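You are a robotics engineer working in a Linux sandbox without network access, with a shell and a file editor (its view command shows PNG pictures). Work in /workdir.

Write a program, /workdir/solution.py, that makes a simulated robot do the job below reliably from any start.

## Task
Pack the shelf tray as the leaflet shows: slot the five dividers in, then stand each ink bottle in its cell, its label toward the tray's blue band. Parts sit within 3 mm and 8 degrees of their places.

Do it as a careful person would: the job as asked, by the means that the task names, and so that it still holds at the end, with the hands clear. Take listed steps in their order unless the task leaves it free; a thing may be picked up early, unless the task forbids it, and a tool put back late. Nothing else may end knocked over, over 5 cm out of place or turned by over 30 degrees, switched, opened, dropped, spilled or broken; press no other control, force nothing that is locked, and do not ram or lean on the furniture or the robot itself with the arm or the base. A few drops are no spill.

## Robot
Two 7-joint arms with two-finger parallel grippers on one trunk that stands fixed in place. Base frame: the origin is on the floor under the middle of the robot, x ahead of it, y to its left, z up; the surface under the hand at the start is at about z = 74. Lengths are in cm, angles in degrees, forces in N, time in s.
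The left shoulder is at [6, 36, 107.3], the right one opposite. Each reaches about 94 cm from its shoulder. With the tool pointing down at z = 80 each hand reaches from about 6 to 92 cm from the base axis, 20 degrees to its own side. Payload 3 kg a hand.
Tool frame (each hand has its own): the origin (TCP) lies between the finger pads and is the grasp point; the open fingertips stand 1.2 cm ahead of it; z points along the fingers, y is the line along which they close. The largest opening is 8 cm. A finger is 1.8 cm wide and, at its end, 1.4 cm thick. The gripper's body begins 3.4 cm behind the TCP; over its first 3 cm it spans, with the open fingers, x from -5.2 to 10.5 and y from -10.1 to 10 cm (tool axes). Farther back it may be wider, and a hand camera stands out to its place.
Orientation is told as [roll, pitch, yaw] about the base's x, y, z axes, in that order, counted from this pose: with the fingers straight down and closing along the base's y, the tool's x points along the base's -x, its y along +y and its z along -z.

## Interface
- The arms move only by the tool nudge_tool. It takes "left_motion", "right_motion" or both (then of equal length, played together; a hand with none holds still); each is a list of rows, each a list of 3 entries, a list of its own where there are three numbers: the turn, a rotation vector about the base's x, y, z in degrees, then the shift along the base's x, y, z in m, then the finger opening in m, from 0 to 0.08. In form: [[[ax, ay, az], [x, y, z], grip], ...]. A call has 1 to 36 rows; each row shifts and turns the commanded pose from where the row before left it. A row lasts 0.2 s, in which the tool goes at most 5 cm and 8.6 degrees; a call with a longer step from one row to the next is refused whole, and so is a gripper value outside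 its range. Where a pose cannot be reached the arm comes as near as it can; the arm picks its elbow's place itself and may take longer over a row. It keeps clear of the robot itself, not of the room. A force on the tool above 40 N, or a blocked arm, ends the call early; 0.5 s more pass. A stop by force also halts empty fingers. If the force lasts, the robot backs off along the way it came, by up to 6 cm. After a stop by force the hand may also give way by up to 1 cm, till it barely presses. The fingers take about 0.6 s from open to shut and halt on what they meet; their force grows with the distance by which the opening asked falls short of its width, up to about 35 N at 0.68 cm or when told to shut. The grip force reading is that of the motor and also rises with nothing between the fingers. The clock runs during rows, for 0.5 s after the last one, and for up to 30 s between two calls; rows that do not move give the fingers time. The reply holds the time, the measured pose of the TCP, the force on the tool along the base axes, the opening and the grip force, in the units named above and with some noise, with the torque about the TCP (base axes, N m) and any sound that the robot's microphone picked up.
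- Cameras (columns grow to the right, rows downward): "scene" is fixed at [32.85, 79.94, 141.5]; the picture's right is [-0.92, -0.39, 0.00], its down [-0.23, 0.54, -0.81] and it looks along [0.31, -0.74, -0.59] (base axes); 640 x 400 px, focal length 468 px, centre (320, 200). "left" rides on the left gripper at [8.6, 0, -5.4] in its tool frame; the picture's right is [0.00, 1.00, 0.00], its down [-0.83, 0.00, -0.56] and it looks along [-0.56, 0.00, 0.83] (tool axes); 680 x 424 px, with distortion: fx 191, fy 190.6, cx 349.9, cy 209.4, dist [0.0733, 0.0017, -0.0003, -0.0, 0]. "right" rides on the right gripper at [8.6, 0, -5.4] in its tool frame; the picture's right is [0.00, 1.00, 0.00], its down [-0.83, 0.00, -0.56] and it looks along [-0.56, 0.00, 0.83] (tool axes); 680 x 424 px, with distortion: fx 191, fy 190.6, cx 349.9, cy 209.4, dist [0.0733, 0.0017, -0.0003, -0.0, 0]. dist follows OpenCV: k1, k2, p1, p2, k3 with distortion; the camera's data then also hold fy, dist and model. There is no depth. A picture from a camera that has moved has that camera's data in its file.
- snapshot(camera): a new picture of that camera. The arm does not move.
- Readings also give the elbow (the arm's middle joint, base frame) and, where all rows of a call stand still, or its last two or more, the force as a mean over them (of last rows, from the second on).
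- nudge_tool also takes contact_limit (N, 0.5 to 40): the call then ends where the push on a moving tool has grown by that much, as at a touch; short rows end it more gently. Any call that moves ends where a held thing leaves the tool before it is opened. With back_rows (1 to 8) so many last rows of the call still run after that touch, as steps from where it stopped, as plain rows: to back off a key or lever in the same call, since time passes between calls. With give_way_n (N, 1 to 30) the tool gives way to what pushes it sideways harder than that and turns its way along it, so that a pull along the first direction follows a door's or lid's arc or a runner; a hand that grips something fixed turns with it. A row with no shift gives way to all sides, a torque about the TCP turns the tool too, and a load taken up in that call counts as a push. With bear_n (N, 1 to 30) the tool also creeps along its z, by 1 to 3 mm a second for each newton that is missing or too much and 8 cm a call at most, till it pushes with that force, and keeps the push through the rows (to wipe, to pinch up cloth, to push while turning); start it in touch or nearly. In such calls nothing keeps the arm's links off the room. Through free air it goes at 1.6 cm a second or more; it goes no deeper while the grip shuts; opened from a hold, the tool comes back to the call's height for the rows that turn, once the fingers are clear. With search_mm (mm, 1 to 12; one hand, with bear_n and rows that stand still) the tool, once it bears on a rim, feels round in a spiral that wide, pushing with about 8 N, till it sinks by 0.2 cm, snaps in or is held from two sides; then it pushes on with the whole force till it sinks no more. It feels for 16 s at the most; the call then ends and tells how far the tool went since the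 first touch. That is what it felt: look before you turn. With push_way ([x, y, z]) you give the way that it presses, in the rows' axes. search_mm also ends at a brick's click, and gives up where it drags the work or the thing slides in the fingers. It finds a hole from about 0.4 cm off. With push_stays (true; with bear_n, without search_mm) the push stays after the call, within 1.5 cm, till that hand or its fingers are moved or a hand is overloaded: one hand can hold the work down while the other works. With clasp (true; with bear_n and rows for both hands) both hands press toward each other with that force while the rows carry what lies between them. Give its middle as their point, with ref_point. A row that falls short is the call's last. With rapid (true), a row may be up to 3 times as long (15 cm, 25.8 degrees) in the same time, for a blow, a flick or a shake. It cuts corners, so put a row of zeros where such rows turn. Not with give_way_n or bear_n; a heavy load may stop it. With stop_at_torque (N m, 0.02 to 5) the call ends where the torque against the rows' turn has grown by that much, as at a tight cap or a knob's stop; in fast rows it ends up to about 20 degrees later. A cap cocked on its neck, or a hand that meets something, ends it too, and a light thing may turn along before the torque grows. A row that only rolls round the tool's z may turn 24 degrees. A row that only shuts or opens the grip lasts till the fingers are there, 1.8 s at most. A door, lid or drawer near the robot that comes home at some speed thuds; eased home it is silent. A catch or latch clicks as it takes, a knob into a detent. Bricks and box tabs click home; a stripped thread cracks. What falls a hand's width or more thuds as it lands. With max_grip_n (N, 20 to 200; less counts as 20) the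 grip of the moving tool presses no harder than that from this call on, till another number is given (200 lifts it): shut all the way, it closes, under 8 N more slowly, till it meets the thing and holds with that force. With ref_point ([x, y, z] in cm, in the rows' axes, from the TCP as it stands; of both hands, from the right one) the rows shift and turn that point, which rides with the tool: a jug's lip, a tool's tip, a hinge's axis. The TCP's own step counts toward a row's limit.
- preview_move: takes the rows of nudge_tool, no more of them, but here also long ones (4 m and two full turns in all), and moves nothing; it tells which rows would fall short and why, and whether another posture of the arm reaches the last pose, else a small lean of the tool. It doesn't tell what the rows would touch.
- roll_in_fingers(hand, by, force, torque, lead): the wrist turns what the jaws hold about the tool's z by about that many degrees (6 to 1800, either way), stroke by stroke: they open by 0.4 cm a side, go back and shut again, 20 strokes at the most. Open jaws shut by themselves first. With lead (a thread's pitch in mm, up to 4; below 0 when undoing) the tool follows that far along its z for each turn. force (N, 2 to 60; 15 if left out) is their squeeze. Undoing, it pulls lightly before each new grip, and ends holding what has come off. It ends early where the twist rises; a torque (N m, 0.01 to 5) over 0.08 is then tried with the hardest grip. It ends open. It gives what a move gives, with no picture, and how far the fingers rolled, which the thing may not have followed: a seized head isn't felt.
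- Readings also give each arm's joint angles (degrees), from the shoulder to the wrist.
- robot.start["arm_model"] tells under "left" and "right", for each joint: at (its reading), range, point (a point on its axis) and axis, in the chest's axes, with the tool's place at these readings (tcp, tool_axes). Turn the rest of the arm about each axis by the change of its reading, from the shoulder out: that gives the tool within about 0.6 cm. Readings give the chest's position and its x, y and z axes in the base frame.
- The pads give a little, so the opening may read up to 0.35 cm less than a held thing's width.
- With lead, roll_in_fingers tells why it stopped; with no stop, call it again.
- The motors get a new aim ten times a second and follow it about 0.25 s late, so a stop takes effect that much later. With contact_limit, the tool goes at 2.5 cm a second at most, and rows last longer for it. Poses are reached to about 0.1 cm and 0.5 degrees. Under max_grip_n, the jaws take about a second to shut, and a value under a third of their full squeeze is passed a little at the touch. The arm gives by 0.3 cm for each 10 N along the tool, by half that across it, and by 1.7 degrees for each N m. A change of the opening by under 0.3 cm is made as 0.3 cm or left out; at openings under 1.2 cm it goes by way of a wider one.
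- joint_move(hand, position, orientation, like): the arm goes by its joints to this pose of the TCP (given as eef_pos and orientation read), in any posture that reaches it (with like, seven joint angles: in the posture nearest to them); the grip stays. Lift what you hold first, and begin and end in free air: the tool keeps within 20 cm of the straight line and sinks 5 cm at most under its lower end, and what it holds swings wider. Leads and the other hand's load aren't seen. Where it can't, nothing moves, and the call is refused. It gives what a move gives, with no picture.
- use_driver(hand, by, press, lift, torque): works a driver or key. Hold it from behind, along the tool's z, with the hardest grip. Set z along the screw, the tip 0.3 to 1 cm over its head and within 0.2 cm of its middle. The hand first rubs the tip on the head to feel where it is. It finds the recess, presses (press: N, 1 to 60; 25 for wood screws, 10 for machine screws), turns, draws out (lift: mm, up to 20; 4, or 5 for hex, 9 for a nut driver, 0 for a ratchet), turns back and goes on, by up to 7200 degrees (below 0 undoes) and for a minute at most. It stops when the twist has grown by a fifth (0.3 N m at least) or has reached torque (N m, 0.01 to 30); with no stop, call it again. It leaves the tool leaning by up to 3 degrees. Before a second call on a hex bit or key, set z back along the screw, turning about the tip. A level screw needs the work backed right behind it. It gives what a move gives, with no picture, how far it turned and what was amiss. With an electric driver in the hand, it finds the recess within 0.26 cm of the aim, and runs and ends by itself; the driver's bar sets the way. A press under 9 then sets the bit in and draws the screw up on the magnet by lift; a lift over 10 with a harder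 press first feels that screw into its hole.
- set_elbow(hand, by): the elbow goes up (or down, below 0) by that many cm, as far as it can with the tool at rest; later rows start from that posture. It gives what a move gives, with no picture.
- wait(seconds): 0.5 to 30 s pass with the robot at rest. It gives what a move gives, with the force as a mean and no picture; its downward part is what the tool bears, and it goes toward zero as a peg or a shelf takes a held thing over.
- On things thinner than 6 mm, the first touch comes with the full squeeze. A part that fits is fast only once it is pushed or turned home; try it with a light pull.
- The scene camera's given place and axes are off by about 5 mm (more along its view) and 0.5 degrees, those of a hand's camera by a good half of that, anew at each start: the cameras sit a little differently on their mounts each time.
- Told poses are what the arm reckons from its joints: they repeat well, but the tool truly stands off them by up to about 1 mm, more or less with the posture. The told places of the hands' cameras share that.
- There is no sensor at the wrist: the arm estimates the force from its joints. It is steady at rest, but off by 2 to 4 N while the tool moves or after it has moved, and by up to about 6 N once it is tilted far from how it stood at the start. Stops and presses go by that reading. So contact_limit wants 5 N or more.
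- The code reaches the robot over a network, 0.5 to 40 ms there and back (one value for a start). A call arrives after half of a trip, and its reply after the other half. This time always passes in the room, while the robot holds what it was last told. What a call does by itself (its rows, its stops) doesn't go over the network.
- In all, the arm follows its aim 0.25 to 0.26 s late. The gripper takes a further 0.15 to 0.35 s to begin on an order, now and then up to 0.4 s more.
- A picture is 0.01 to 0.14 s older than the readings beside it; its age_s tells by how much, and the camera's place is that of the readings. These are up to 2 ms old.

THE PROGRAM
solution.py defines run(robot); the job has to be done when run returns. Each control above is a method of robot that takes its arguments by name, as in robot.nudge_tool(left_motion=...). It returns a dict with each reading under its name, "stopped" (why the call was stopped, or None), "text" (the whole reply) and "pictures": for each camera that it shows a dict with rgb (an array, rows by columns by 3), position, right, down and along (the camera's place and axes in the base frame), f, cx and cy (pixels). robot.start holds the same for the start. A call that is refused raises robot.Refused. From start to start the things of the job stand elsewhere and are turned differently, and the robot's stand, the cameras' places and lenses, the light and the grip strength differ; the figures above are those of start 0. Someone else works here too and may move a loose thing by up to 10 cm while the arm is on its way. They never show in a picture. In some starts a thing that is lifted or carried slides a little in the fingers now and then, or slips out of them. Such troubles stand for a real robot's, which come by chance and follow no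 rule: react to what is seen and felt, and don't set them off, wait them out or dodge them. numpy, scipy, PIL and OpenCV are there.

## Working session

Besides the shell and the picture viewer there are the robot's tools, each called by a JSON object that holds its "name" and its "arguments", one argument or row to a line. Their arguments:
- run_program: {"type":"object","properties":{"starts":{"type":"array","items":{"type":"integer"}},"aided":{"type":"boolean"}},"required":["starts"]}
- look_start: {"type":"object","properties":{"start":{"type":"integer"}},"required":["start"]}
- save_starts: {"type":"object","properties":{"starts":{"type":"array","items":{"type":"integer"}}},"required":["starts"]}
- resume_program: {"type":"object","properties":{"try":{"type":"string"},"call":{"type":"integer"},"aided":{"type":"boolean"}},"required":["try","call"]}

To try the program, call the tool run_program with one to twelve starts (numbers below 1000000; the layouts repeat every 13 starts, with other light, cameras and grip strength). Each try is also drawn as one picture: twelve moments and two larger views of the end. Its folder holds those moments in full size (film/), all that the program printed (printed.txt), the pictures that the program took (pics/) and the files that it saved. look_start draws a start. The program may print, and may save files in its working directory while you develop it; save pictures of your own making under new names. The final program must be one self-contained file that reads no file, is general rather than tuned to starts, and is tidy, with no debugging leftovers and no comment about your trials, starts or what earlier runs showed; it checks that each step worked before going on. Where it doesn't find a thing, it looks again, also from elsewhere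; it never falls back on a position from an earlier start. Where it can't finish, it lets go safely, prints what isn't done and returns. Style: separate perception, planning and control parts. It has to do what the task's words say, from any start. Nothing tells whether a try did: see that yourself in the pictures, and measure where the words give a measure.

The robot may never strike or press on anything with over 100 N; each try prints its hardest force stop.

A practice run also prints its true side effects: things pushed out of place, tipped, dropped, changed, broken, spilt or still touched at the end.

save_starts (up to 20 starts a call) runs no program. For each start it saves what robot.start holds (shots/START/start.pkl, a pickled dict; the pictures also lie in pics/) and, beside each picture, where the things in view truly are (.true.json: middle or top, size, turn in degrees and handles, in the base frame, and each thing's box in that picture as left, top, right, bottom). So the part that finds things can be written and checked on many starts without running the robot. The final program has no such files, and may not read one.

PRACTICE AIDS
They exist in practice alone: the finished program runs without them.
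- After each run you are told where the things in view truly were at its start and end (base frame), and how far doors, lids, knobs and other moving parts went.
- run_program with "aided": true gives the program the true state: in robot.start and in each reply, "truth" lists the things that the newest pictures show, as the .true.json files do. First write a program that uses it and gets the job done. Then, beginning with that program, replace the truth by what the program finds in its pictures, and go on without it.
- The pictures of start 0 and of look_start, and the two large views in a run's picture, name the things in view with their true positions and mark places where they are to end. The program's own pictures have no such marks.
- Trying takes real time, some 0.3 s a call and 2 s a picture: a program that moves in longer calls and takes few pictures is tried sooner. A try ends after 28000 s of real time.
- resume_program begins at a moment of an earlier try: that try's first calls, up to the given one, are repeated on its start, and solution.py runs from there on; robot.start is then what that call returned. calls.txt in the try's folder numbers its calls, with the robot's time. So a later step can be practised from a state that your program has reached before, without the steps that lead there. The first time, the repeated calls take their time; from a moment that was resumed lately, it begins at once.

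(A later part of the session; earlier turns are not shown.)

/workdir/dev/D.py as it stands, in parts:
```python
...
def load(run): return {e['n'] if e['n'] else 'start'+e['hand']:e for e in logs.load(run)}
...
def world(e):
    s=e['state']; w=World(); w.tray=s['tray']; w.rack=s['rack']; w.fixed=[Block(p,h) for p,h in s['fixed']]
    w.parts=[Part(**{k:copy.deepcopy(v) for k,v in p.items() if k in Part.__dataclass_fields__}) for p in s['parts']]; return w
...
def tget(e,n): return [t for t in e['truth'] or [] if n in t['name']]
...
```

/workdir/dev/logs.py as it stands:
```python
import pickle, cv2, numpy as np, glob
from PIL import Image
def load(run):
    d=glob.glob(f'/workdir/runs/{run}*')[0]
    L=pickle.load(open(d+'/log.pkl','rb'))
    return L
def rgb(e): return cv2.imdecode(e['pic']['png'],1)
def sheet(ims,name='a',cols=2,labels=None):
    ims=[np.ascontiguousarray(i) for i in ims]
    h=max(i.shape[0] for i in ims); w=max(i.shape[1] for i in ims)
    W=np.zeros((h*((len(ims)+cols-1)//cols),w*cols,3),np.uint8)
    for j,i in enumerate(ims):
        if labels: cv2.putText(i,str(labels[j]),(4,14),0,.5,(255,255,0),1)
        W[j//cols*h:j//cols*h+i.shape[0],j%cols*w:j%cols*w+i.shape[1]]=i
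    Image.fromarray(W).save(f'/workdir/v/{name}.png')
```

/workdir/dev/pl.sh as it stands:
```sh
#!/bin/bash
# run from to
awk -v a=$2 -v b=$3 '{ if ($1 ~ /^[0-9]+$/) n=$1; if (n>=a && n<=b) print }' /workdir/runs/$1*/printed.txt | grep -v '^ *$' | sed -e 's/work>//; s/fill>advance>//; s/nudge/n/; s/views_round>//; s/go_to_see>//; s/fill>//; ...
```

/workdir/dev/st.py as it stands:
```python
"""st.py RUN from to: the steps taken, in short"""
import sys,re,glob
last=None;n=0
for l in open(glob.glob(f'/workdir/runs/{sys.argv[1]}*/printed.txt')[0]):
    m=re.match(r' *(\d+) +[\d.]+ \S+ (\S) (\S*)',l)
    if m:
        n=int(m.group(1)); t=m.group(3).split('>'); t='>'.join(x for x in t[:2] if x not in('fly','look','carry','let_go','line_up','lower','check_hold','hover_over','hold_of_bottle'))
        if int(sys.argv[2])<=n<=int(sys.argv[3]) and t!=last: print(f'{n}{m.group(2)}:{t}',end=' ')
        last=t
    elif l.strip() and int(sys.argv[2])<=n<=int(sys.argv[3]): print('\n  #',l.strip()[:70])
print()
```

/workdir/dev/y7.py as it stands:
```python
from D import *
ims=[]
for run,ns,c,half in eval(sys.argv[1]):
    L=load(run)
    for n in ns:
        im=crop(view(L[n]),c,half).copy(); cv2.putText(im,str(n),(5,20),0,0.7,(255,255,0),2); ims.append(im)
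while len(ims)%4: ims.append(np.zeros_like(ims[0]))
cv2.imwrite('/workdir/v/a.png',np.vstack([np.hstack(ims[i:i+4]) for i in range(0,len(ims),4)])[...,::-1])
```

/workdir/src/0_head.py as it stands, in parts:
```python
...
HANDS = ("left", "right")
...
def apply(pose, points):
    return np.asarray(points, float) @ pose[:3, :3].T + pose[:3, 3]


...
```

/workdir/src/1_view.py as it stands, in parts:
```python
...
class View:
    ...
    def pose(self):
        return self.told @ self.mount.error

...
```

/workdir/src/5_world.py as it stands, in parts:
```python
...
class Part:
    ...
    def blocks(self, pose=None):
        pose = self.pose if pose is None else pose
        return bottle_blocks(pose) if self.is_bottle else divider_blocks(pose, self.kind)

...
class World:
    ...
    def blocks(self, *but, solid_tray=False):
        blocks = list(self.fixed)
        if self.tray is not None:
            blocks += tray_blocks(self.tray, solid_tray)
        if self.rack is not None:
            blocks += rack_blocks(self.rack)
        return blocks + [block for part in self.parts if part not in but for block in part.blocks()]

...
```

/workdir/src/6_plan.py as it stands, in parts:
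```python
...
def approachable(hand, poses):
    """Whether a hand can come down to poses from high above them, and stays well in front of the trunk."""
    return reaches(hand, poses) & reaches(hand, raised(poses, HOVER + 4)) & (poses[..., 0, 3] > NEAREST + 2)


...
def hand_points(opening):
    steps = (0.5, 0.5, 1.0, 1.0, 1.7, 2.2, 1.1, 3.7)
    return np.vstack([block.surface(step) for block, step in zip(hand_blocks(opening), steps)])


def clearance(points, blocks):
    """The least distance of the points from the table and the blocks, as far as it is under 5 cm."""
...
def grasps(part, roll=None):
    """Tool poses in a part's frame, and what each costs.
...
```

View /workdir/runs/020_start7/film.png

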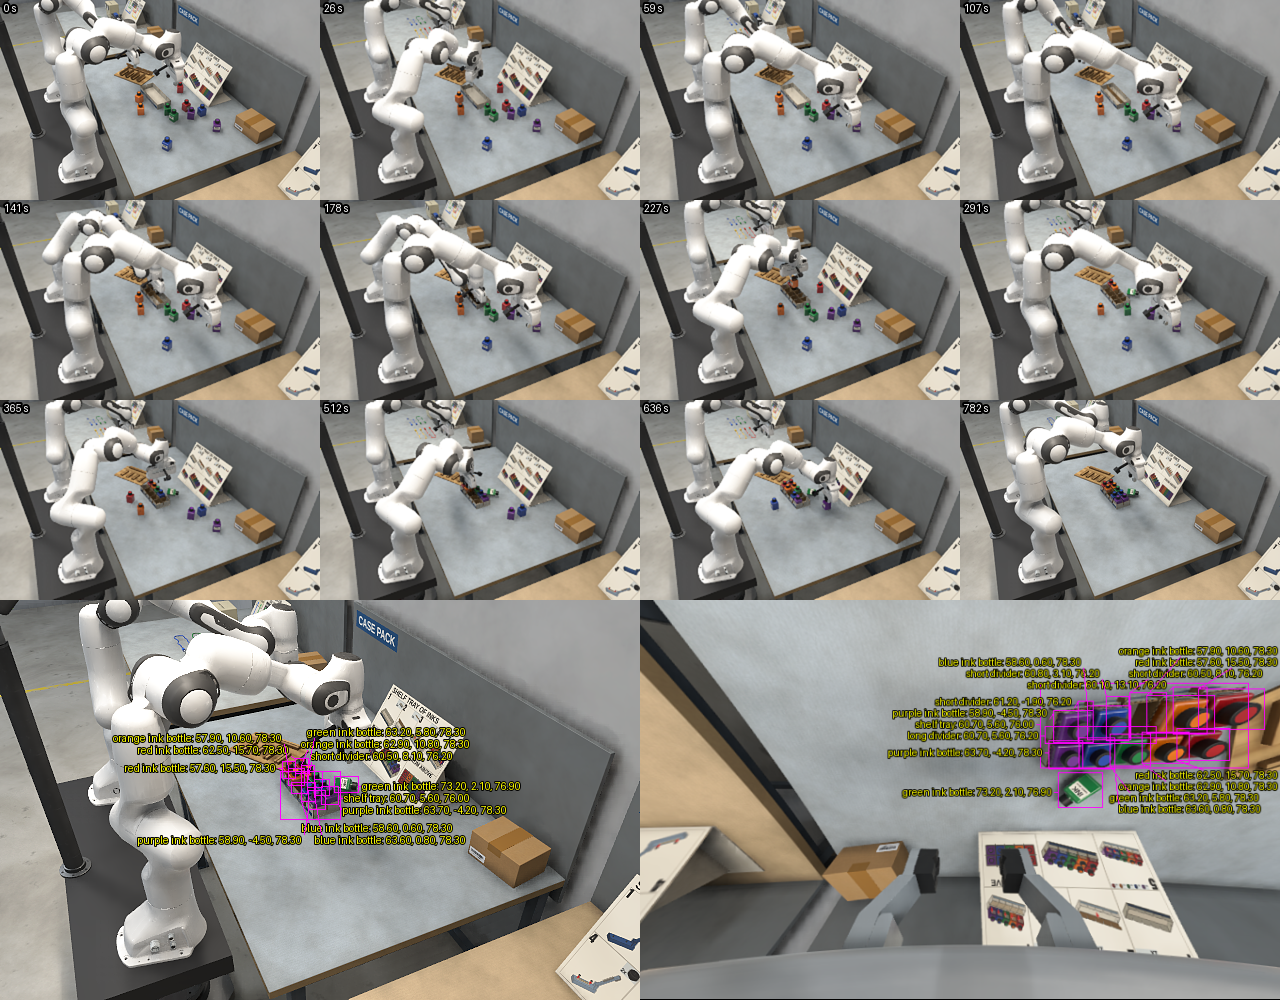

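```bash
cd /workdir; python dev/st.py 020_start7 135 200; cat src/6_plan.py; cat dev/D.py
```

```text
136r:take 
  # DROP green bottle at row 18 of 22
142r:pack 
  # Setback: the green bottle slipped out of the fingers.
143r:empty_hand 146r: 147r:locate>search_round 155r:pick_up_bottle>clear_round 
  # Setback: the fingers can't get at the green bottle.
171l: 172l:take 179l:pack 186l:read_label>use 188r:read_label 191r:take 
  # DROP blue bottle at row 20 of 26
197r:pack 
  # Setback: the blue bottle slipped out of the fingers.
198r:empty_hand 


# ======================================================================================
# Planning: reach, clearance and paths
# ======================================================================================

HOVER = 8.0         # how high over a grasp the hand stops for a look
NEAREST = 30.0      # how near the trunk a hand may pass


def strain(hand, poses):
    """How far the arm must stretch for tool poses, and how far its last joint is from mid-range."""
    way = SHOULDER[hand] - poses[..., :3, 3] + WRIST_BEHIND * poses[..., :3, 2]
    x, y, z = np.moveaxis((way[..., None] * poses[..., :3, :3]).sum(-2), -1, 0)
    reach = np.hypot(np.hypot(x, y) - WRIST_ASIDE, z)
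    return reach, np.abs(wrap(np.degrees(np.arctan2(y, x)) - TWIST_MIDDLE[hand]))


def reaches(hand, poses, spare=0.0):
    reach, twist = strain(hand, poses)
    return ((reach < FULL_REACH - spare) & (reach > LEAST_REACH) & (twist < FULL_TWIST - 4 * spare)
            & (SIDE[hand] * poses[..., 1, 3] > spare - CROSS_REACH))


def approachable(hand, poses):
    """Whether a hand can come down to poses from high above them, and stays well in front of the trunk."""
    return reaches(hand, poses) & reaches(hand, raised(poses, HOVER + 4)) & (poses[..., 0, 3] > NEAREST + 2)


def effort(hand, poses):
    """A cost that grows toward the ends of the arm's ranges."""
    reach, twist = strain(hand, poses)
    return 0.2 * np.maximum(reach - 66, 0) + (twist / 130) ** 4


def natural_posture(hand, pose):
    """Joint angles near those with which the arm reaches a pose with its elbow up."""
    way = pose[:2, 3] - SHOULDER[hand][:2]
    heading = -SIDE[hand] * np.degrees(np.arctan2(way[1], way[0]))
    return [heading, 20.0, 0.0, 110.0, 0.0, 50.0, wrap(heading + SIDE[hand] * yaw_of(pose) + 45) - 45]


def hand_blocks(opening):
    """The fingers, their links, the gripper's body, its camera and the wrist, in the tool's frame."""
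    fingers = [Block(frame(0, side * (opening / 2 + 0.7), 0.1), (0.9, 0.7, 1.1)) for side in (-1, 1)]
    links = [Block(frame(0, side * (opening / 2 + 1.6), -2.8), (1.0, 1.0, 0.6)) for side in (-1, 1)]
    return fingers + links + [Block(frame(-0.95, 0, -6.7), (4.25, 10.1, 3.3)), Block(frame(5.5, 0, -7.5), (2.3, 2.1, 1.5)),
                              Block(CAMERA_MOUNT @ frame(z=-1.25), (2.1, 2.1, 1.25)), Block(frame(z=-18.5), (5.5, 5.5, 8.5), 5.5)]


def hand_points(opening):
    steps = (0.5, 0.5, 1.0, 1.0, 1.7, 2.2, 1.1, 3.7)
    return np.vstack([block.surface(step) for block, step in zip(hand_blocks(opening), steps)])


def clearance(points, blocks):
    """The least distance of the points from the table and the blocks, as far as it is under 5 cm."""
    least = min(5.0, points[:, 2].min() - TABLE_Z)
    low, high = points.min(0), points.max(0)
    for block in blocks:
        extent = np.abs(block.pose[:3, :3]) @ block.half + least
        if (np.abs(np.clip(block.pose[:3, 3], low, high) - block.pose[:3, 3]) < extent).all():
            least = min(least, block.distance(points).min())
    return least


def undersides(points):
    """Of the points over each small square, the lowest."""
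    points = points[np.argsort(points[:, 2])]
    return points[np.unique(np.rint(points[:, :2] / 1.2) @ [1, 1000], return_index=True)[1]]


def turnings(start, end, shares):
    """Ways to turn from one orientation to another: either way round the upright, early to late or in mid-way."""
    whole = Rotation.from_matrix(end[:3, :3] @ start[:3, :3].T).as_quat()
    yaw = wrap(2 * np.degrees(np.arctan2(whole[2], whole[3])))
    swing = turn_of(frame(yaw=-yaw) @ end @ inverse(start))
    for angle in (yaw, yaw - 360 * np.sign(yaw)):
        for share in (shares, ramp(shares, 0.25, 0.75)):
            yield turn(np.outer(share, [0, 0, angle])) @ turn(np.outer(share, swing)) @ start[:3, :3], share * np.hypot(angle, np.linalg.norm(swing))


def route(hand, start, end, points, relief, slope, height_cost):
    """A curved path between two tool poses that is no higher than it must be, with its cost; None if there is none.

    It may rise straight up from the start and sink straight down to the end."""
    s = np.linspace(0, 1, 41)
    blend = np.stack([(1 - s) ** 3, 3 * s * (1 - s) ** 2, 3 * s ** 2 * (1 - s), s ** 3], 1)
    bends = np.random.default_rng(0).normal(size=(240, 2, 2)) * np.linspace(0, 24, 240)[:, None, None]
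    controls = np.linspace(start[:2, 3], end[:2, 3], 4) + np.pad(bends, ((0, 0), (1, 1), (0, 0)))
    places = blend @ controls
    run = np.pad(np.linalg.norm(np.diff(places, axis=1), axis=2).cumsum(1), ((0, 0), (1, 0)))
    best = None
    for rotations, turned in turnings(start, end, s):
        if best is not None and 0.1 * turned[-1] > best[1]:
            continue
        need = np.empty(run.shape)
        for k, rotation in enumerate(rotations):
            low = undersides(points @ rotation.T)
            need[:, k] = (relief.at(places[:, k, :1] + low[:, 0], places[:, k, 1:] + low[:, 1]) - low[:, 2]).max(1)
        lowest = np.array([(points @ rotation[2]).min() for rotation in rotations])
        need[:, [0, -1]] = np.maximum(need[:, [0, -1]], [start[2, 3], end[2, 3]])
        way = run + 0.1 * turned
        heights = (need[:, None] - slope * np.maximum(np.abs(way[:, None] - way[..., None]) - 1.5, 0)).max(2)
        poses = np.tile(np.eye(4), (*run.shape, 1, 1))
        poses[..., :3, :3], poses[..., :2, 3], poses[..., 2, 3] = rotations, places, heights
        reach, twist = strain(hand, poses)
        limit = max(FULL_REACH, *reach[0, [0, -1]]) + 0.1, max(FULL_TWIST, *twist[0, [0, -1]]) + 1
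        fine = ((reach < limit[0]) & (reach > LEAST_REACH) & (twist < limit[1]) & (heights < TABLE_Z + 45)
                & (places[..., 0] > NEAREST) & (np.abs(places[..., 1]) < 62)).all(1)
        over = np.maximum(heights + lowest - TABLE_Z - 1.5, 0)
        cost = (np.diff(way, axis=1) * (1 + height_cost * over[:, 1:])).sum(1) + np.abs(np.diff(heights, axis=1)).sum(1)
        k = np.where(fine, cost, np.inf).argmin()
        if fine[k] and (best is None or cost[k] < best[1]):
            best = poses[k], cost[k]
    return best


def legs(start, path, end):
    """A route as legs: a straight rise or descent of some length is a leg of its own."""
    rise, descent = int(path[0, 2, 3] - start[2, 3] > 0.5), int(path[-1, 2, 3] - end[2, 3] > 0.5)
    return [path[:1]] * rise + [path if descent else [*path[:-1], end]] + [end] * descent


def paced(poses, step, swing=8.0):
    """The path through the poses in steps of at most step cm and swing degrees, gentle at both ends."""
    poses = np.asarray(poses)
    rotations = Rotation.from_matrix(poses[:, :3, :3])
    spans = np.maximum(np.linalg.norm(np.diff(poses[:, :3, 3], axis=0), axis=1) / step,
                       np.degrees((rotations[1:] * rotations[:-1].inv()).magnitude()) / swing)
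    times = np.concatenate([[0], np.cumsum(spans + 1e-6)])
    shares = np.ones(int(np.ceil(times[-1])) + 1)
    shares[[0, -1]] = 0.5
    at = np.minimum(np.cumsum(shares) / shares.sum() * times[-1], times[-1])
    places = np.stack([np.interp(at, times, poses[:, k, 3]) for k in range(3)], 1)
    return [rigid(place, rotation) for place, rotation in zip(places, Slerp(times, rotations)(at).as_matrix())]


# ======================================================================================
# Planning: grasps, moves and viewpoints
# ======================================================================================

@dataclass
class Move:
    """One pick and place: the tool's pose in the part's frame, and where the part is to go."""
    hand: str
    grasp: np.ndarray
    start: np.ndarray
    goal: np.ndarray
    cost: float


ROLLS = (0, 90, -90, 180)       # a divider rests on its foot, on one of its faces, or on its top edge


def resting(roll):
    """The pose of a divider that rests on the origin, rolled about its length."""
    height = CARD if roll % 180 else DIVIDER_HEIGHT
    return rigid([0, 0, height / 2], turn([roll, 0, 0])) @ frame(z=-DIVIDER_HEIGHT / 2)


def righted(pose, roll):
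    """A divider's pose, then that pose rolled more and more toward a way of resting; none if it is far from that."""
    base = pose @ inverse(resting(roll))
    lean = np.degrees(np.arctan2(base[2, 1], base[2, 2]))
    if abs(lean) > (40 if roll % 180 else 70):
        return []
    pivot = frame(y=-np.sign(lean) * DIVIDER_HEIGHT / 2) if roll % 180 else frame(z=DIVIDER_HEIGHT)
    return [base @ pivot @ rigid([0, 0, 0], turn([-share * np.clip(lean, -45, 45), 0, 0])) @ inverse(pivot) @ resting(roll)
            for share in ((0, 0.5, 1) if abs(lean) > 3 else (1,))]


def by_edges(part, grasp):
    """Whether a grasp takes a divider between its top edge and its foot, not by its faces."""
    return not part.is_bottle and abs(grasp[2, 1]) > 0.5


def by_body(part, grasp):
    """Whether a grasp takes a bottle by its body, not by its cap."""
    return part.is_bottle and grasp[2, 3] < SHOULDER_HEIGHT


def openings(part, grasp):
    """How wide the fingers are before they take a part, and after they let it go."""
    if part.is_bottle:
        return (6.4, 5.4) if by_body(part, grasp) else (5.0, 3.6)
    return (4.6, 4.6) if by_edges(part, grasp) else (3.0, 2.0)


def tip_depth(tilt):
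    """How far the fingertips reach below the TCP."""
    return 1.2 * np.cos(np.radians(tilt)) + 0.9 * abs(np.sin(np.radians(tilt)))


def grasps(part, roll=None):
    """Tool poses in a part's frame, and what each costs.

    These are the grasps fit for packing it or, given a roll, all those from above as it rests so."""
    options = []
    if part.is_bottle and roll:
        solid = part.surface(np.eye(4))
        for tilt, side, yaw in grid(np.arange(60, 181, 15), (-1, 1), np.arange(0, 360, 90)):
            tool = tool_frame([0, 0, SHOULDER_HEIGHT / 2], yaw, side * tilt)
            behind = -apply(inverse(tool), solid)[:, 2].min()
            options.append((tool @ frame(z=min(0.0, 2.9 - behind)), 0.05 * abs(tilt - 90)))
    elif part.is_bottle:
        for tilt, yaw in grid(np.arange(-70, 71, 10), np.arange(0, 360, 15)):
            options.append((tool_frame([0, 0, SHOULDER_HEIGHT + tip_depth(tilt) + 0.35], yaw, tilt),
                            0.07 * abs(tilt) + 0.3 * (yaw % 90 != 0)))
    else:
        alongs = (0, -5, 5) if part.kind == "long" else (-2.2, 2.2)
        if roll is not None:
            alongs += (-11.3, -9, 9, 11.3) if part.kind == "long" else (0, -3.9, 3.9, -4.7, 4.7)
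        for tilt, yaw, along in grid(np.arange(-50, 51, 10), (0, 180), alongs):
            height = tip_depth(tilt) + 0.35 if roll in (90, -90) else DIVIDER_HEIGHT
            outward = -along * np.cos(np.radians(yaw))      # toward the camera's side
            end = min(divider_half(part.kind) - 1.8, 7)     # a hand there leaves room for the other one
            cost = 4 * abs(outward / end - 1) if roll else 0.1 * abs(along) - 0.05 * outward
            options.append((inverse(resting(roll or 0)) @ tool_frame([along, 0, height], yaw, tilt), cost + 0.08 * abs(tilt)))
    return np.array([grasp for grasp, _ in options]), np.array([cost for _, cost in options])


def best_move(part, starts, goals, blocks, hand_costs, ceiling=np.inf, roll=None):
    """The cheapest way to take a part from one of the starts to one of the goals in one hand, or None."""
    if not starts or not goals:
        return None
    poses, costs = grasps(part, roll)
    hands = [hand_points(opening) for opening in openings(part, poses[0])]
    ends = [np.array([pose @ poses for pose in side]) for side in (starts, goals)]
    usable = [(end[..., 2, 2] < -0.25) & (np.abs(end[..., 2, 1]) < (0.25 if part.is_bottle else 0.6)) for end in ends]
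    costs = costs + np.array([0.04 * gap(start, starts[0])[1] for start in starts])[:, None, None] * (roll is not None)
    costs = costs + sum(4.0 * (np.abs(ends[0] - tool).max((2, 3)) < 0.5)[:, None] for tool in part.tried)

    @functools.cache
    def room(side, index, grasp):
        return clearance(apply(ends[side][index, grasp], hands[side]), blocks)

    options = []
    for hand, hand_cost in hand_costs.items():
        first, last = (np.where(fine & approachable(hand, end), effort(hand, end), np.inf) for end, fine in zip(ends, usable))
        total = first[:, None] + last + costs + hand_cost
        options += [(total[i, j, k], hand, i, j, k) for i, j, k in np.argwhere(total < ceiling)]
    best, least = None, 0.25 if roll is None else 0.1
    for cost, hand, i, j, k in sorted(options):
        if cost < ceiling and room(0, i, k) > least and room(1, j, k) > least:
            cost += sum(1.5 * max(0.0, 1 - value) for value in (room(0, i, k), room(1, j, k)))
            if cost < ceiling:
                best, ceiling = Move(hand, poses[k], starts[i], goals[j], cost), cost
    return best


def free_spots(blocks, near, count, least):
    """Places on the open table in easy reach of both hands, roomy ones near a point first."""
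    spots = grid(np.arange(44, 76, 2.0), np.arange(-40, 31, 2.0), [TABLE_Z + 0.3])
    room = np.min([block.distance(spots) for block in blocks], axis=0)
    rank = np.minimum(room, 12) - 0.08 * np.linalg.norm(spots[:, :2] - near[:2], axis=1) - 0.06 * np.abs(spots[:, 1])
    chosen = []
    for k in np.argsort(-rank):
        if room[k] > least and len(chosen) < count and all(np.linalg.norm(spots[k] - other) > 7 for other in chosen):
            chosen.append(spots[k])
    return [frame(x, y, TABLE_Z) for x, y, _ in chosen]


def stands(part, blocks, count=3, least=4.5, roll=0):
    """Poses in which a part can rest on the open table near where it is; a rolled bottle's cap is toward the robot."""
    if part.is_bottle and roll:
        lying = rigid([-BOTTLE_HEIGHT / 2, 0, BOTTLE_HALF], turn([0, 90, 0]))
        return [spot @ frame(yaw=heading) @ lying @ frame(yaw=face) for spot in free_spots(blocks, part.middle, count, least + 2)
                for heading, face in grid((135, 180, 225), range(0, 360, 90))]
    spots = free_spots(blocks, part.middle, count if part.is_bottle else 2 * count, least)
    poses = [spot @ frame(yaw=yaw) for spot in spots for yaw in range(0, 360, 45)]
    if part.is_bottle:
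        return poses
    line = grid(np.linspace(-1, 1, 15) * divider_half(part.kind), (0,), (0.3,))
    return [pose @ resting(roll) for pose in poses if min(block.distance(apply(pose, line)).min() for block in blocks) > 4]


def staging_move(part, goals, blocks, hand_costs, roll=0):
    """The cheapest move that puts a part on a free spot, from where one more takes it to a goal, if any is given."""
    best, ceiling = None, np.inf
    starts, roll = ([part.pose], roll or None) if part.is_bottle else (righted(part.pose, roll), roll)
    spots = stands(part, blocks, roll=roll)
    if best_move(part, starts, spots, blocks, hand_costs, roll=roll) is None:
        return None
    if goals and best_move(part, spots, goals, blocks, hand_costs) is None:
        return None
    for stand in spots:
        move = best_move(part, starts, [stand], blocks, hand_costs, ceiling, roll)
        if move is None:
            continue
        move.cost += np.dot(gap(part.pose, stand), (0.04, 0.003))
        if goals:
            onward = best_move(part, [stand], goals, blocks, {hand: 0.5 * (hand != move.hand) for hand in HANDS},
                               ceiling - move.cost)
            move.cost += onward.cost if onward else np.inf
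        if move.cost < ceiling:
            best, ceiling = move, move.cost
    return best


def way_out(hand, tool):
    """The poses by which a hand leaves a divider in the air: straight back, then to its own side."""
    back = tool @ frame(z=-4.5)
    return [back, frame(y=24 * SIDE[hand]) @ back]


def hand_over_move(part, giver, held_by, blocks):
    """How the other hand takes a held divider by its top edge; the move's start is where the two meet. Or None."""
    taker, = set(HANDS) - {giver}
    poses, costs = grasps(part, 0)
    points, bodies = hand_points(4.8), hand_blocks(4.8)
    turns = Rotation.from_euler("xyz", grid(np.arange(0, 360, 15), np.arange(-30, 31, 15), np.arange(0, 360, 15)), degrees=True)

    def awkward(hand, tools):
        lean = np.linalg.norm(tools[..., :3, 2] - [0.15, -0.7 * SIDE[hand], -0.7], axis=-1)
        return np.where(reaches(hand, tools, 2) & (lean < 0.9), effort(hand, tools) + 4 * lean ** 2, np.inf)

    def room(tool, other):
        return clearance(apply(tool, points), [Block(other @ body.pose, body.half, body.radius) for body in bodies])

    def clear_way(hand, tool, other, meeting):
        back, aside = way_out(hand, tool)
        way = [between(back, aside, share) for share in (0, 0.1, 0.2, 0.4, 0.7, 1)]
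        return (clearance(apply(tool, points), blocks) > 2 and reaches(hand, np.array(way)).all() and all(
            room(pose, other) > 1.5 and clearance(apply(pose, points), blocks + part.blocks(meeting)) > 2 for pose in way))

    lifted = [raised(pose, TABLE_Z + 50) for pose in (held_by, *poses)]
    rooms = np.array([room(tool, lifted[0]) for tool in lifted[1:]])
    fit = (rooms > 1.5) & [clearance(apply(raised(pose, TABLE_Z), points), []) > 0.8 for pose in poses]
    poses, costs = poses[fit], (costs - 1.2 * np.minimum(rooms, 4))[fit]
    for z, x, y in grid(TABLE_Z + np.array([9, 12, 15, 18, 22]), (56, 64), (0, -9, 9)):
        meetings = np.array([rigid([x, y, z], rotation) for rotation in turns.as_matrix()])
        total = awkward(giver, meetings @ held_by)[:, None] + awkward(taker, meetings[:, None] @ poses) + costs
        for i, k in zip(*np.unravel_index(np.argsort(total, axis=None)[:12], total.shape)):
            giving, taking = meetings[i] @ held_by, meetings[i] @ poses[k]
            if (np.isfinite(total[i, k]) and clearance(part.surface(meetings[i]), blocks) > 3
                    and clear_way(giver, giving, taking, meetings[i]) and clear_way(taker, taking, giving, meetings[i])):
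                return Move(taker, poses[k], meetings[i], None, total[i, k])
    return None


def drag_move(part, blocks, hand_costs):
    """The shortest drag of a lying divider, under the shut fingers, that gives one of its ends room; or None."""
    outline, end = divider_edges(part.kind, 0.8)[0], divider_half(part.kind) - 1.8
    heading = np.degrees(np.arctan2(part.pose[1, 0], part.pose[0, 0]))
    slope = np.tan(np.arccos(np.clip(abs(part.pose[2, 1]), 0.6, 1)))
    tools = [tool_frame(part.middle + [0, 0, tip_depth(0) + CARD + slope], heading + yaw) for yaw in (90, 270, 0, 180)]

    def room(pose, points):
        return min(block.distance(apply(pose, points)).min() for block in blocks)

    least = min(0.1, room(part.pose, outline) - 0.15)
    for length, angle in grid((3, 6, 9, 12, 15), np.arange(0, 360, 30)):
        way = np.array([frame(*step * frame(yaw=heading + angle)[:2, 0]) for step in range(length + 1)])
        if not any(room(way[-1] @ part.pose, grid((x,), (0,), (0, DIVIDER_HEIGHT))) > 2.6 for x in (-end, end)):
            continue
        if any(room(shift @ part.pose, outline) < least for shift in way):
            continue
        for tool in tools:
            for hand in sorted(hand_costs, key=hand_costs.get):
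                if (reaches(hand, way @ tool, 1).all()
                        and all(clearance(apply(pose, hand_points(0)), blocks) > 0.15 for pose in way @ tool)):
                    return Move(hand, inverse(part.pose) @ tool, part.pose, way[-1] @ part.pose, length)
    return None


def viewpoints(hand, target, distances, blocks, floor):
    """Tool poses, clear of everything and in reach, whose camera looks at a point from these distances."""
    points = hand_points(5.0)
    poses = []
    for yaw, tilt, below, distance in grid(np.arange(0, 360, 20), (-20, 0, 20), (0, 25), distances):
        pose = tool_frame([0, 0, 0], yaw, tilt)
        pose[:3, 3] = target - apply(pose @ CAMERA_MOUNT, turn([below, 0, 0]) @ [0, 0, distance])
        if reaches(hand, pose, 1) and pose[0, 3] > NEAREST + 4 and abs(pose[1, 3]) < 58:
            placed = apply(pose, points)
            if placed[:, 2].min() > TABLE_Z + floor and clearance(placed, blocks) > 3:
                poses.append(pose)
    return poses


def within_reach(tools):
    """Whether a hand can come down to any of some tool poses with reach to spare and without leaning far."""
    tools = tools[tools[:, 2, 2] < -0.8]
    return any((approachable(hand, tools) & reaches(hand, tools, 1)).any() for hand in HANDS)


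def wall_holds():
    """Tool poses in the tray's frame that pinch a wall between two slots, and what each costs."""
    x, y = TRAY_HALF - CARD / 2
    spots = np.vstack([grid(COLUMNS_X, (-y, y), (0, 180), (0, -30, 30)), grid((-x, x), ROWS_Y, (90, 270), (0, -30, 30))])
    return (np.array([tool_frame([u, v, TRAY_HEIGHT], yaw, tilt) for u, v, yaw, tilt in spots]),
            np.abs(spots) @ [0.1, 0, 0, 0.04])


def tray_shift(world, hand_costs, suits):
    """The smallest slide of the tray, held by a wall, to a pose that suits; None if there is none or no need."""
    tray = world.tray
    if suits(tray):
        return None
    inside = [block for part in world.parts if part.place is not None for block in part.blocks()]
    around = [block for part in world.parts if part.is_loose for block in part.blocks()]
    around += world.fixed + rack_blocks(world.rack)
    outline, points = Block(frame(z=2.5), (*TRAY_HALF + 0.6, 1.5)).surface(1.0), hand_points(2.0)
    least = min(0.9, clearance(apply(tray, outline), around) - 0.01)
    holds, costs = wall_holds()
    free = np.array([clearance(apply(tray @ hold, points), around + inside) > 0.5 for hold in holds])
    steps = (-12, -9, -6, *range(-4, 5), 6, 9, 12)
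    for shift in sorted(grid(steps, steps, range(-20, 21, 5)), key=lambda shift: np.linalg.norm(shift / [1, 1, 2])):
        way = np.array([shifted(tray, share * shift) for share in np.linspace(0, 1, 5)])
        if not suits(way[-1]) or any(clearance(apply(pose, outline), around) < least for pose in way[::-1]):
            continue
        options = [(costs[k] + cost + effort(hand, tray @ holds[k]), hand, k) for hand, cost in hand_costs.items()
                   for k in np.flatnonzero(free & approachable(hand, way[:, None] @ holds).all(0))]
        for cost, hand, k in sorted(options):
            if all(clearance(apply(pose @ holds[k], points), around) > 0.5 for pose in way):
                return Move(hand, holds[k], tray, way[-1], cost)
    return None
import glob,sys,pickle,os
sys.path.insert(0,'/workdir/dev')
exec(''.join(open(f).read() for f in sorted(glob.glob('/workdir/src/[0-9]*.py'))))
import logs
np.set_printoptions(suppress=True,linewidth=200,precision=2)
def load(run): return {e['n'] if e['n'] else 'start'+e['hand']:e for e in logs.load(run)}
def view(e,L=None):
    m=Mount()
    if e['state']: m.error=e['state']['mounts'][e['hand']]
    if L is not None: m.error=L[-1]['state']['mounts'][e['hand']]
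    return View(dict(e['pic'],rgb=logs.rgb(e)),m,e['opening'])
def world(e):
    s=e['state']; w=World(); w.tray=s['tray']; w.rack=s['rack']; w.fixed=[Block(p,h) for p,h in s['fixed']]
    w.parts=[Part(**{k:copy.deepcopy(v) for k,v in p.items() if k in Part.__dataclass_fields__}) for p in s['parts']]; return w
def tframe(t): return frame(t['centre'][0],t['centre'][1],t['foot_top_z'][0],t['yaw'])
def tget(e,n): return [t for t in e['truth'] or [] if n in t['name']]
def show(v): return np.clip(v.rgb*170,0,255).astype(np.uint8)
def xyy(p): return np.array([*p[:3,3],yaw_of(p)])
def crop(v,center,half_cm,marks=None,pose=None,out=340,pts=None):
    c=v.project(np.array(center)[None])[0]; r=half_cm*v.focal[0]/np.linalg.norm(v.eye-center)*1.15; k=out/2/r
    A=np.array([[k,0,out/2-k*c[0]],[0,k,out/2-k*c[1]]]); im=cv2.warpAffine(show(v),A,(out,out),flags=cv2.INTER_CUBIC)
    def dot(p,col):
        for q in p: cv2.circle(im,tuple(((q*k+A[:,2])*16).astype(int)),24,col,-1,cv2.LINE_AA,4)
    if marks is not None: dot(marks.pixels,(255,255,0)); dot(v.project(apply(pose,marks.points)),(0,255,255))
    if pts is not None: dot(v.project(pts),(255,255,255))
    return im
def short(t): return t.replace('work>','').replace('fill>advance>','').replace('views_round>','').replace('go_to_see>','')
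def tilt_of(pose):
    return np.degrees(np.arccos(np.clip(pose[2, 2], -1, 1)))
```

```bash
cd /workdir/dev; cat > z9.py <<'E'
from D import *
L=load('020_start7')
for n in (154,155,351):
    e=L[n]; w=world(e)
    for p in w.parts:
        if p.kind=='green' and p.is_loose and not p.is_upright:
            print(n,p.pose,p.middle,p.failures,p.missing)
            print([ (t['centre'],t.get('yaw'),t.get('tilt'),t['foot_top_z']) for t in tget(e,'green')])
            part=p;W=w
            bl=w.blocks(p)
            poses,c=grasps(p,90)
            ends=p.pose@poses
            us=(ends[:,2,2]<-0.25)&(abs(ends[:,2,1])<0.25)
            print('usable',us.sum(), np.sort(np.abs(ends[ends[:,2,2]<-0.5][:,2,1]))[:5])
            for k in np.flatnonzero((ends[:,2,2]<-0.5)&(abs(ends[:,2,1])<0.6)):
                print(k,ends[k,2,1].round(2),ends[k,2,2].round(2),[bool(approachable(h,ends[k])) for h in HANDS],round(clearance(apply(ends[k],hand_points(6.4)),bl),2))
E
python z9.py | head -80; python y7.py "[('020_start7',[147,149,151,153,155,157],[73.2,2.1,77],12)]" ; ./pl.sh 020_start7 143 170
```

```text
155 [[ 0.44  0.47  0.77 70.27]
 [ 0.56  0.53 -0.64  4.65]
 [-0.71  0.71 -0.03 76.97]
 [ 0.    0.    0.    1.  ]] [73.27  2.15 76.85] 2 False
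[([61.0, -14.3, 77.9], 164.0, 0, [74.0, 81.8]), ([73.2, 2.1, 76.9], -130.0, 90, [73.8, 80.0])]
usable 0 [0.71 0.71 0.71 0.71 0.71]
351 [[ 0.44  0.47  0.77 70.27]
 [ 0.56  0.53 -0.64  4.65]
 [-0.71  0.71 -0.03 76.97]
 [ 0.    0.    0.    1.  ]] [73.27  2.15 76.85] 2 False
[([63.2, 5.8, 78.3], -87.0, 0, [74.4, 82.2]), ([73.2, 2.1, 76.9], -130.0, 90, [73.8, 80.0])]
usable 0 [0.71 0.71 0.71 0.71 0.71]
 143  251.3 n r empty_hand>let_go n1 p[63.29,5.84,90.2] o[-0.4,-0.1,94.2] F[1.8,-0.8,1.8] g3.6 j[34,39,3] 
 144  252.9 n r empty_hand>let_go n5 p[63.32,5.79,98.18] o[-0.4,-0.1,94.2] F[1.2,0.3,0.4] g3.6 j[33,33,4] 
 146  254.9 snap r look
 147  257.2 n r locate>search_round>fly n5 p[63.74,3.13,97.09] o[-0.2,-20.0,100.3] F[2.1,0.7,0.8] g3.6 j[19,29,13] 
 148  257.2 snap r locate>search_round>look
 149  262.9 n r locate>search_round>fly n23 p[61.47,8.99,89.23] o[0.0,-0.3,-60.0] F[1.8,-0.8,2.1] g3.6 j[57,43,-23] 
 150  262.9 snap r locate>search_round>look
 151  271.4 n r locate>search_round>fly n36 p[66.78,6.99,89.16] o[0.2,-0.1,-160.0] F[1.4,-0.1,1.1] g3.6 j[19,49,23] 
 152  271.4 snap r locate>search_round>look
 153  277.5 n r locate>search_round>fly n25 p[59.67,4.53,89.27] o[0.3,-0.2,20.2] F[3.1,0.7,0.3] g3.6 j[45,34,-10] 
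 154  277.5 snap r locate>search_round>look
 155  291.2 n r pick_up_bottle>clear_round>move_away>take>hover_over>use>fly n16 p[59.96,-55.07,100.97] o[0.0,-0.1,-0.1] F[3.6,0.6,0.7] g3.6 j[9,9,-29] 
 156  292.1 set_e r pick_up_bottle>clear_round>move_away>take>hover_over>use>fly n0 p[59.97,-55.06,100.98] o[0.0,-0.1,-0.1] F[3.6,0.6,0.7] g3.6 j[9,9,-29] 
 157  295.9 n l pick_up_bottle>clear_round>move_away>take>hover_over>fly n15 p[79.89,4.69,89.41] o[-0.1,-9.8,-21.9] F[1.3,0.2,-0.9] g5.02 j[26,54,-4] 
 158  295.9 snap l pick_up_bottle>clear_round>move_away>take>hover_over>look
 159  297.7 n l pick_up_bottle>clear_round>move_away>take n4 p[79.97,4.68,83.83] o[-0.1,-9.7,-21.1] F[-0.8,0.9,0.3] g5.02 j[26,59,-4] 
 160  299.6 n l pick_up_bottle>clear_round>move_away>take n7 p[79.92,4.65,81.47] o[-0.1,-9.7,-21.1] F[-0.3,0.8,-0.4] g5.02 j[26,62,-4] 
 161  301.2 n l pick_up_bottle>clear_round>move_away>take n1 p[79.92,4.63,81.52] o[-0.1,-10.1,-21.1] F[-0.1,1.2,1.3] g2.72 j[26,61,-4] 
 162  301.2 snap l pick_up_bottle>clear_round>move_away>take>hold_of_bottle
 163  306.0 n l pick_up_bottle>clear_round>move_away>stand>carry n20 p[44.04,8.02,83.21] o[-0.1,-9.9,-45.3] F[0.4,-0.9,0.1] g2.72 j[31,14,5] 
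 164  306.0 snap l pick_up_bottle>clear_round>move_away>stand>check_hold>look
 165  307.4 n l pick_up_bottle>clear_round>move_away>stand>line_up n3 p[44.05,8.02,83.2] o[-0.1,-9.9,-45.3] F[0.4,-0.8,0.0] g2.72 j[31,14,5] 
 166  309.1 n l pick_up_bottle>clear_round>move_away>stand>lower n6 p[44.03,8.05,81.47] o[0.1,-10.3,-45.3] F[0.4,-0.4,2.8] g2.72 j[32,17,5] 
 167  310.2 n l pick_up_bottle>clear_round>move_away>stand>let_go n1 p[44.03,8.03,81.42] o[0.1,-10.3,-45.3] F[1.0,0.7,0.9] g3.62 j[32,17,5] 
 168  311.8 n l pick_up_bottle>clear_round>move_away>stand>let_go n5 p[44.04,8.0,89.45] o[0.1,-10.3,-45.3] F[0.7,0.2,0.2] g3.62 j[31,3,6] 
 169  311.8 snap l pick_up_bottle>clear_round>move_away>stand>look
Setback: the fingers can't get at the green bottle.Traceback (most recent call last):
  File "/workdir/dev/y7.py", line 6, in <module>
    im=crop(view(L[n]),c,half).copy(); cv2.putText(im,str(n),(5,20),0,0.7,(255,255,0),2); ims.append(im)
            ~~~~^^^^^^
  File "/workdir/dev/D.py", line 9, in view
    if e['state']: m.error=e['state']['mounts'][e['hand']]
                                                ~^^^^^^^^
KeyError: 'hand'
```

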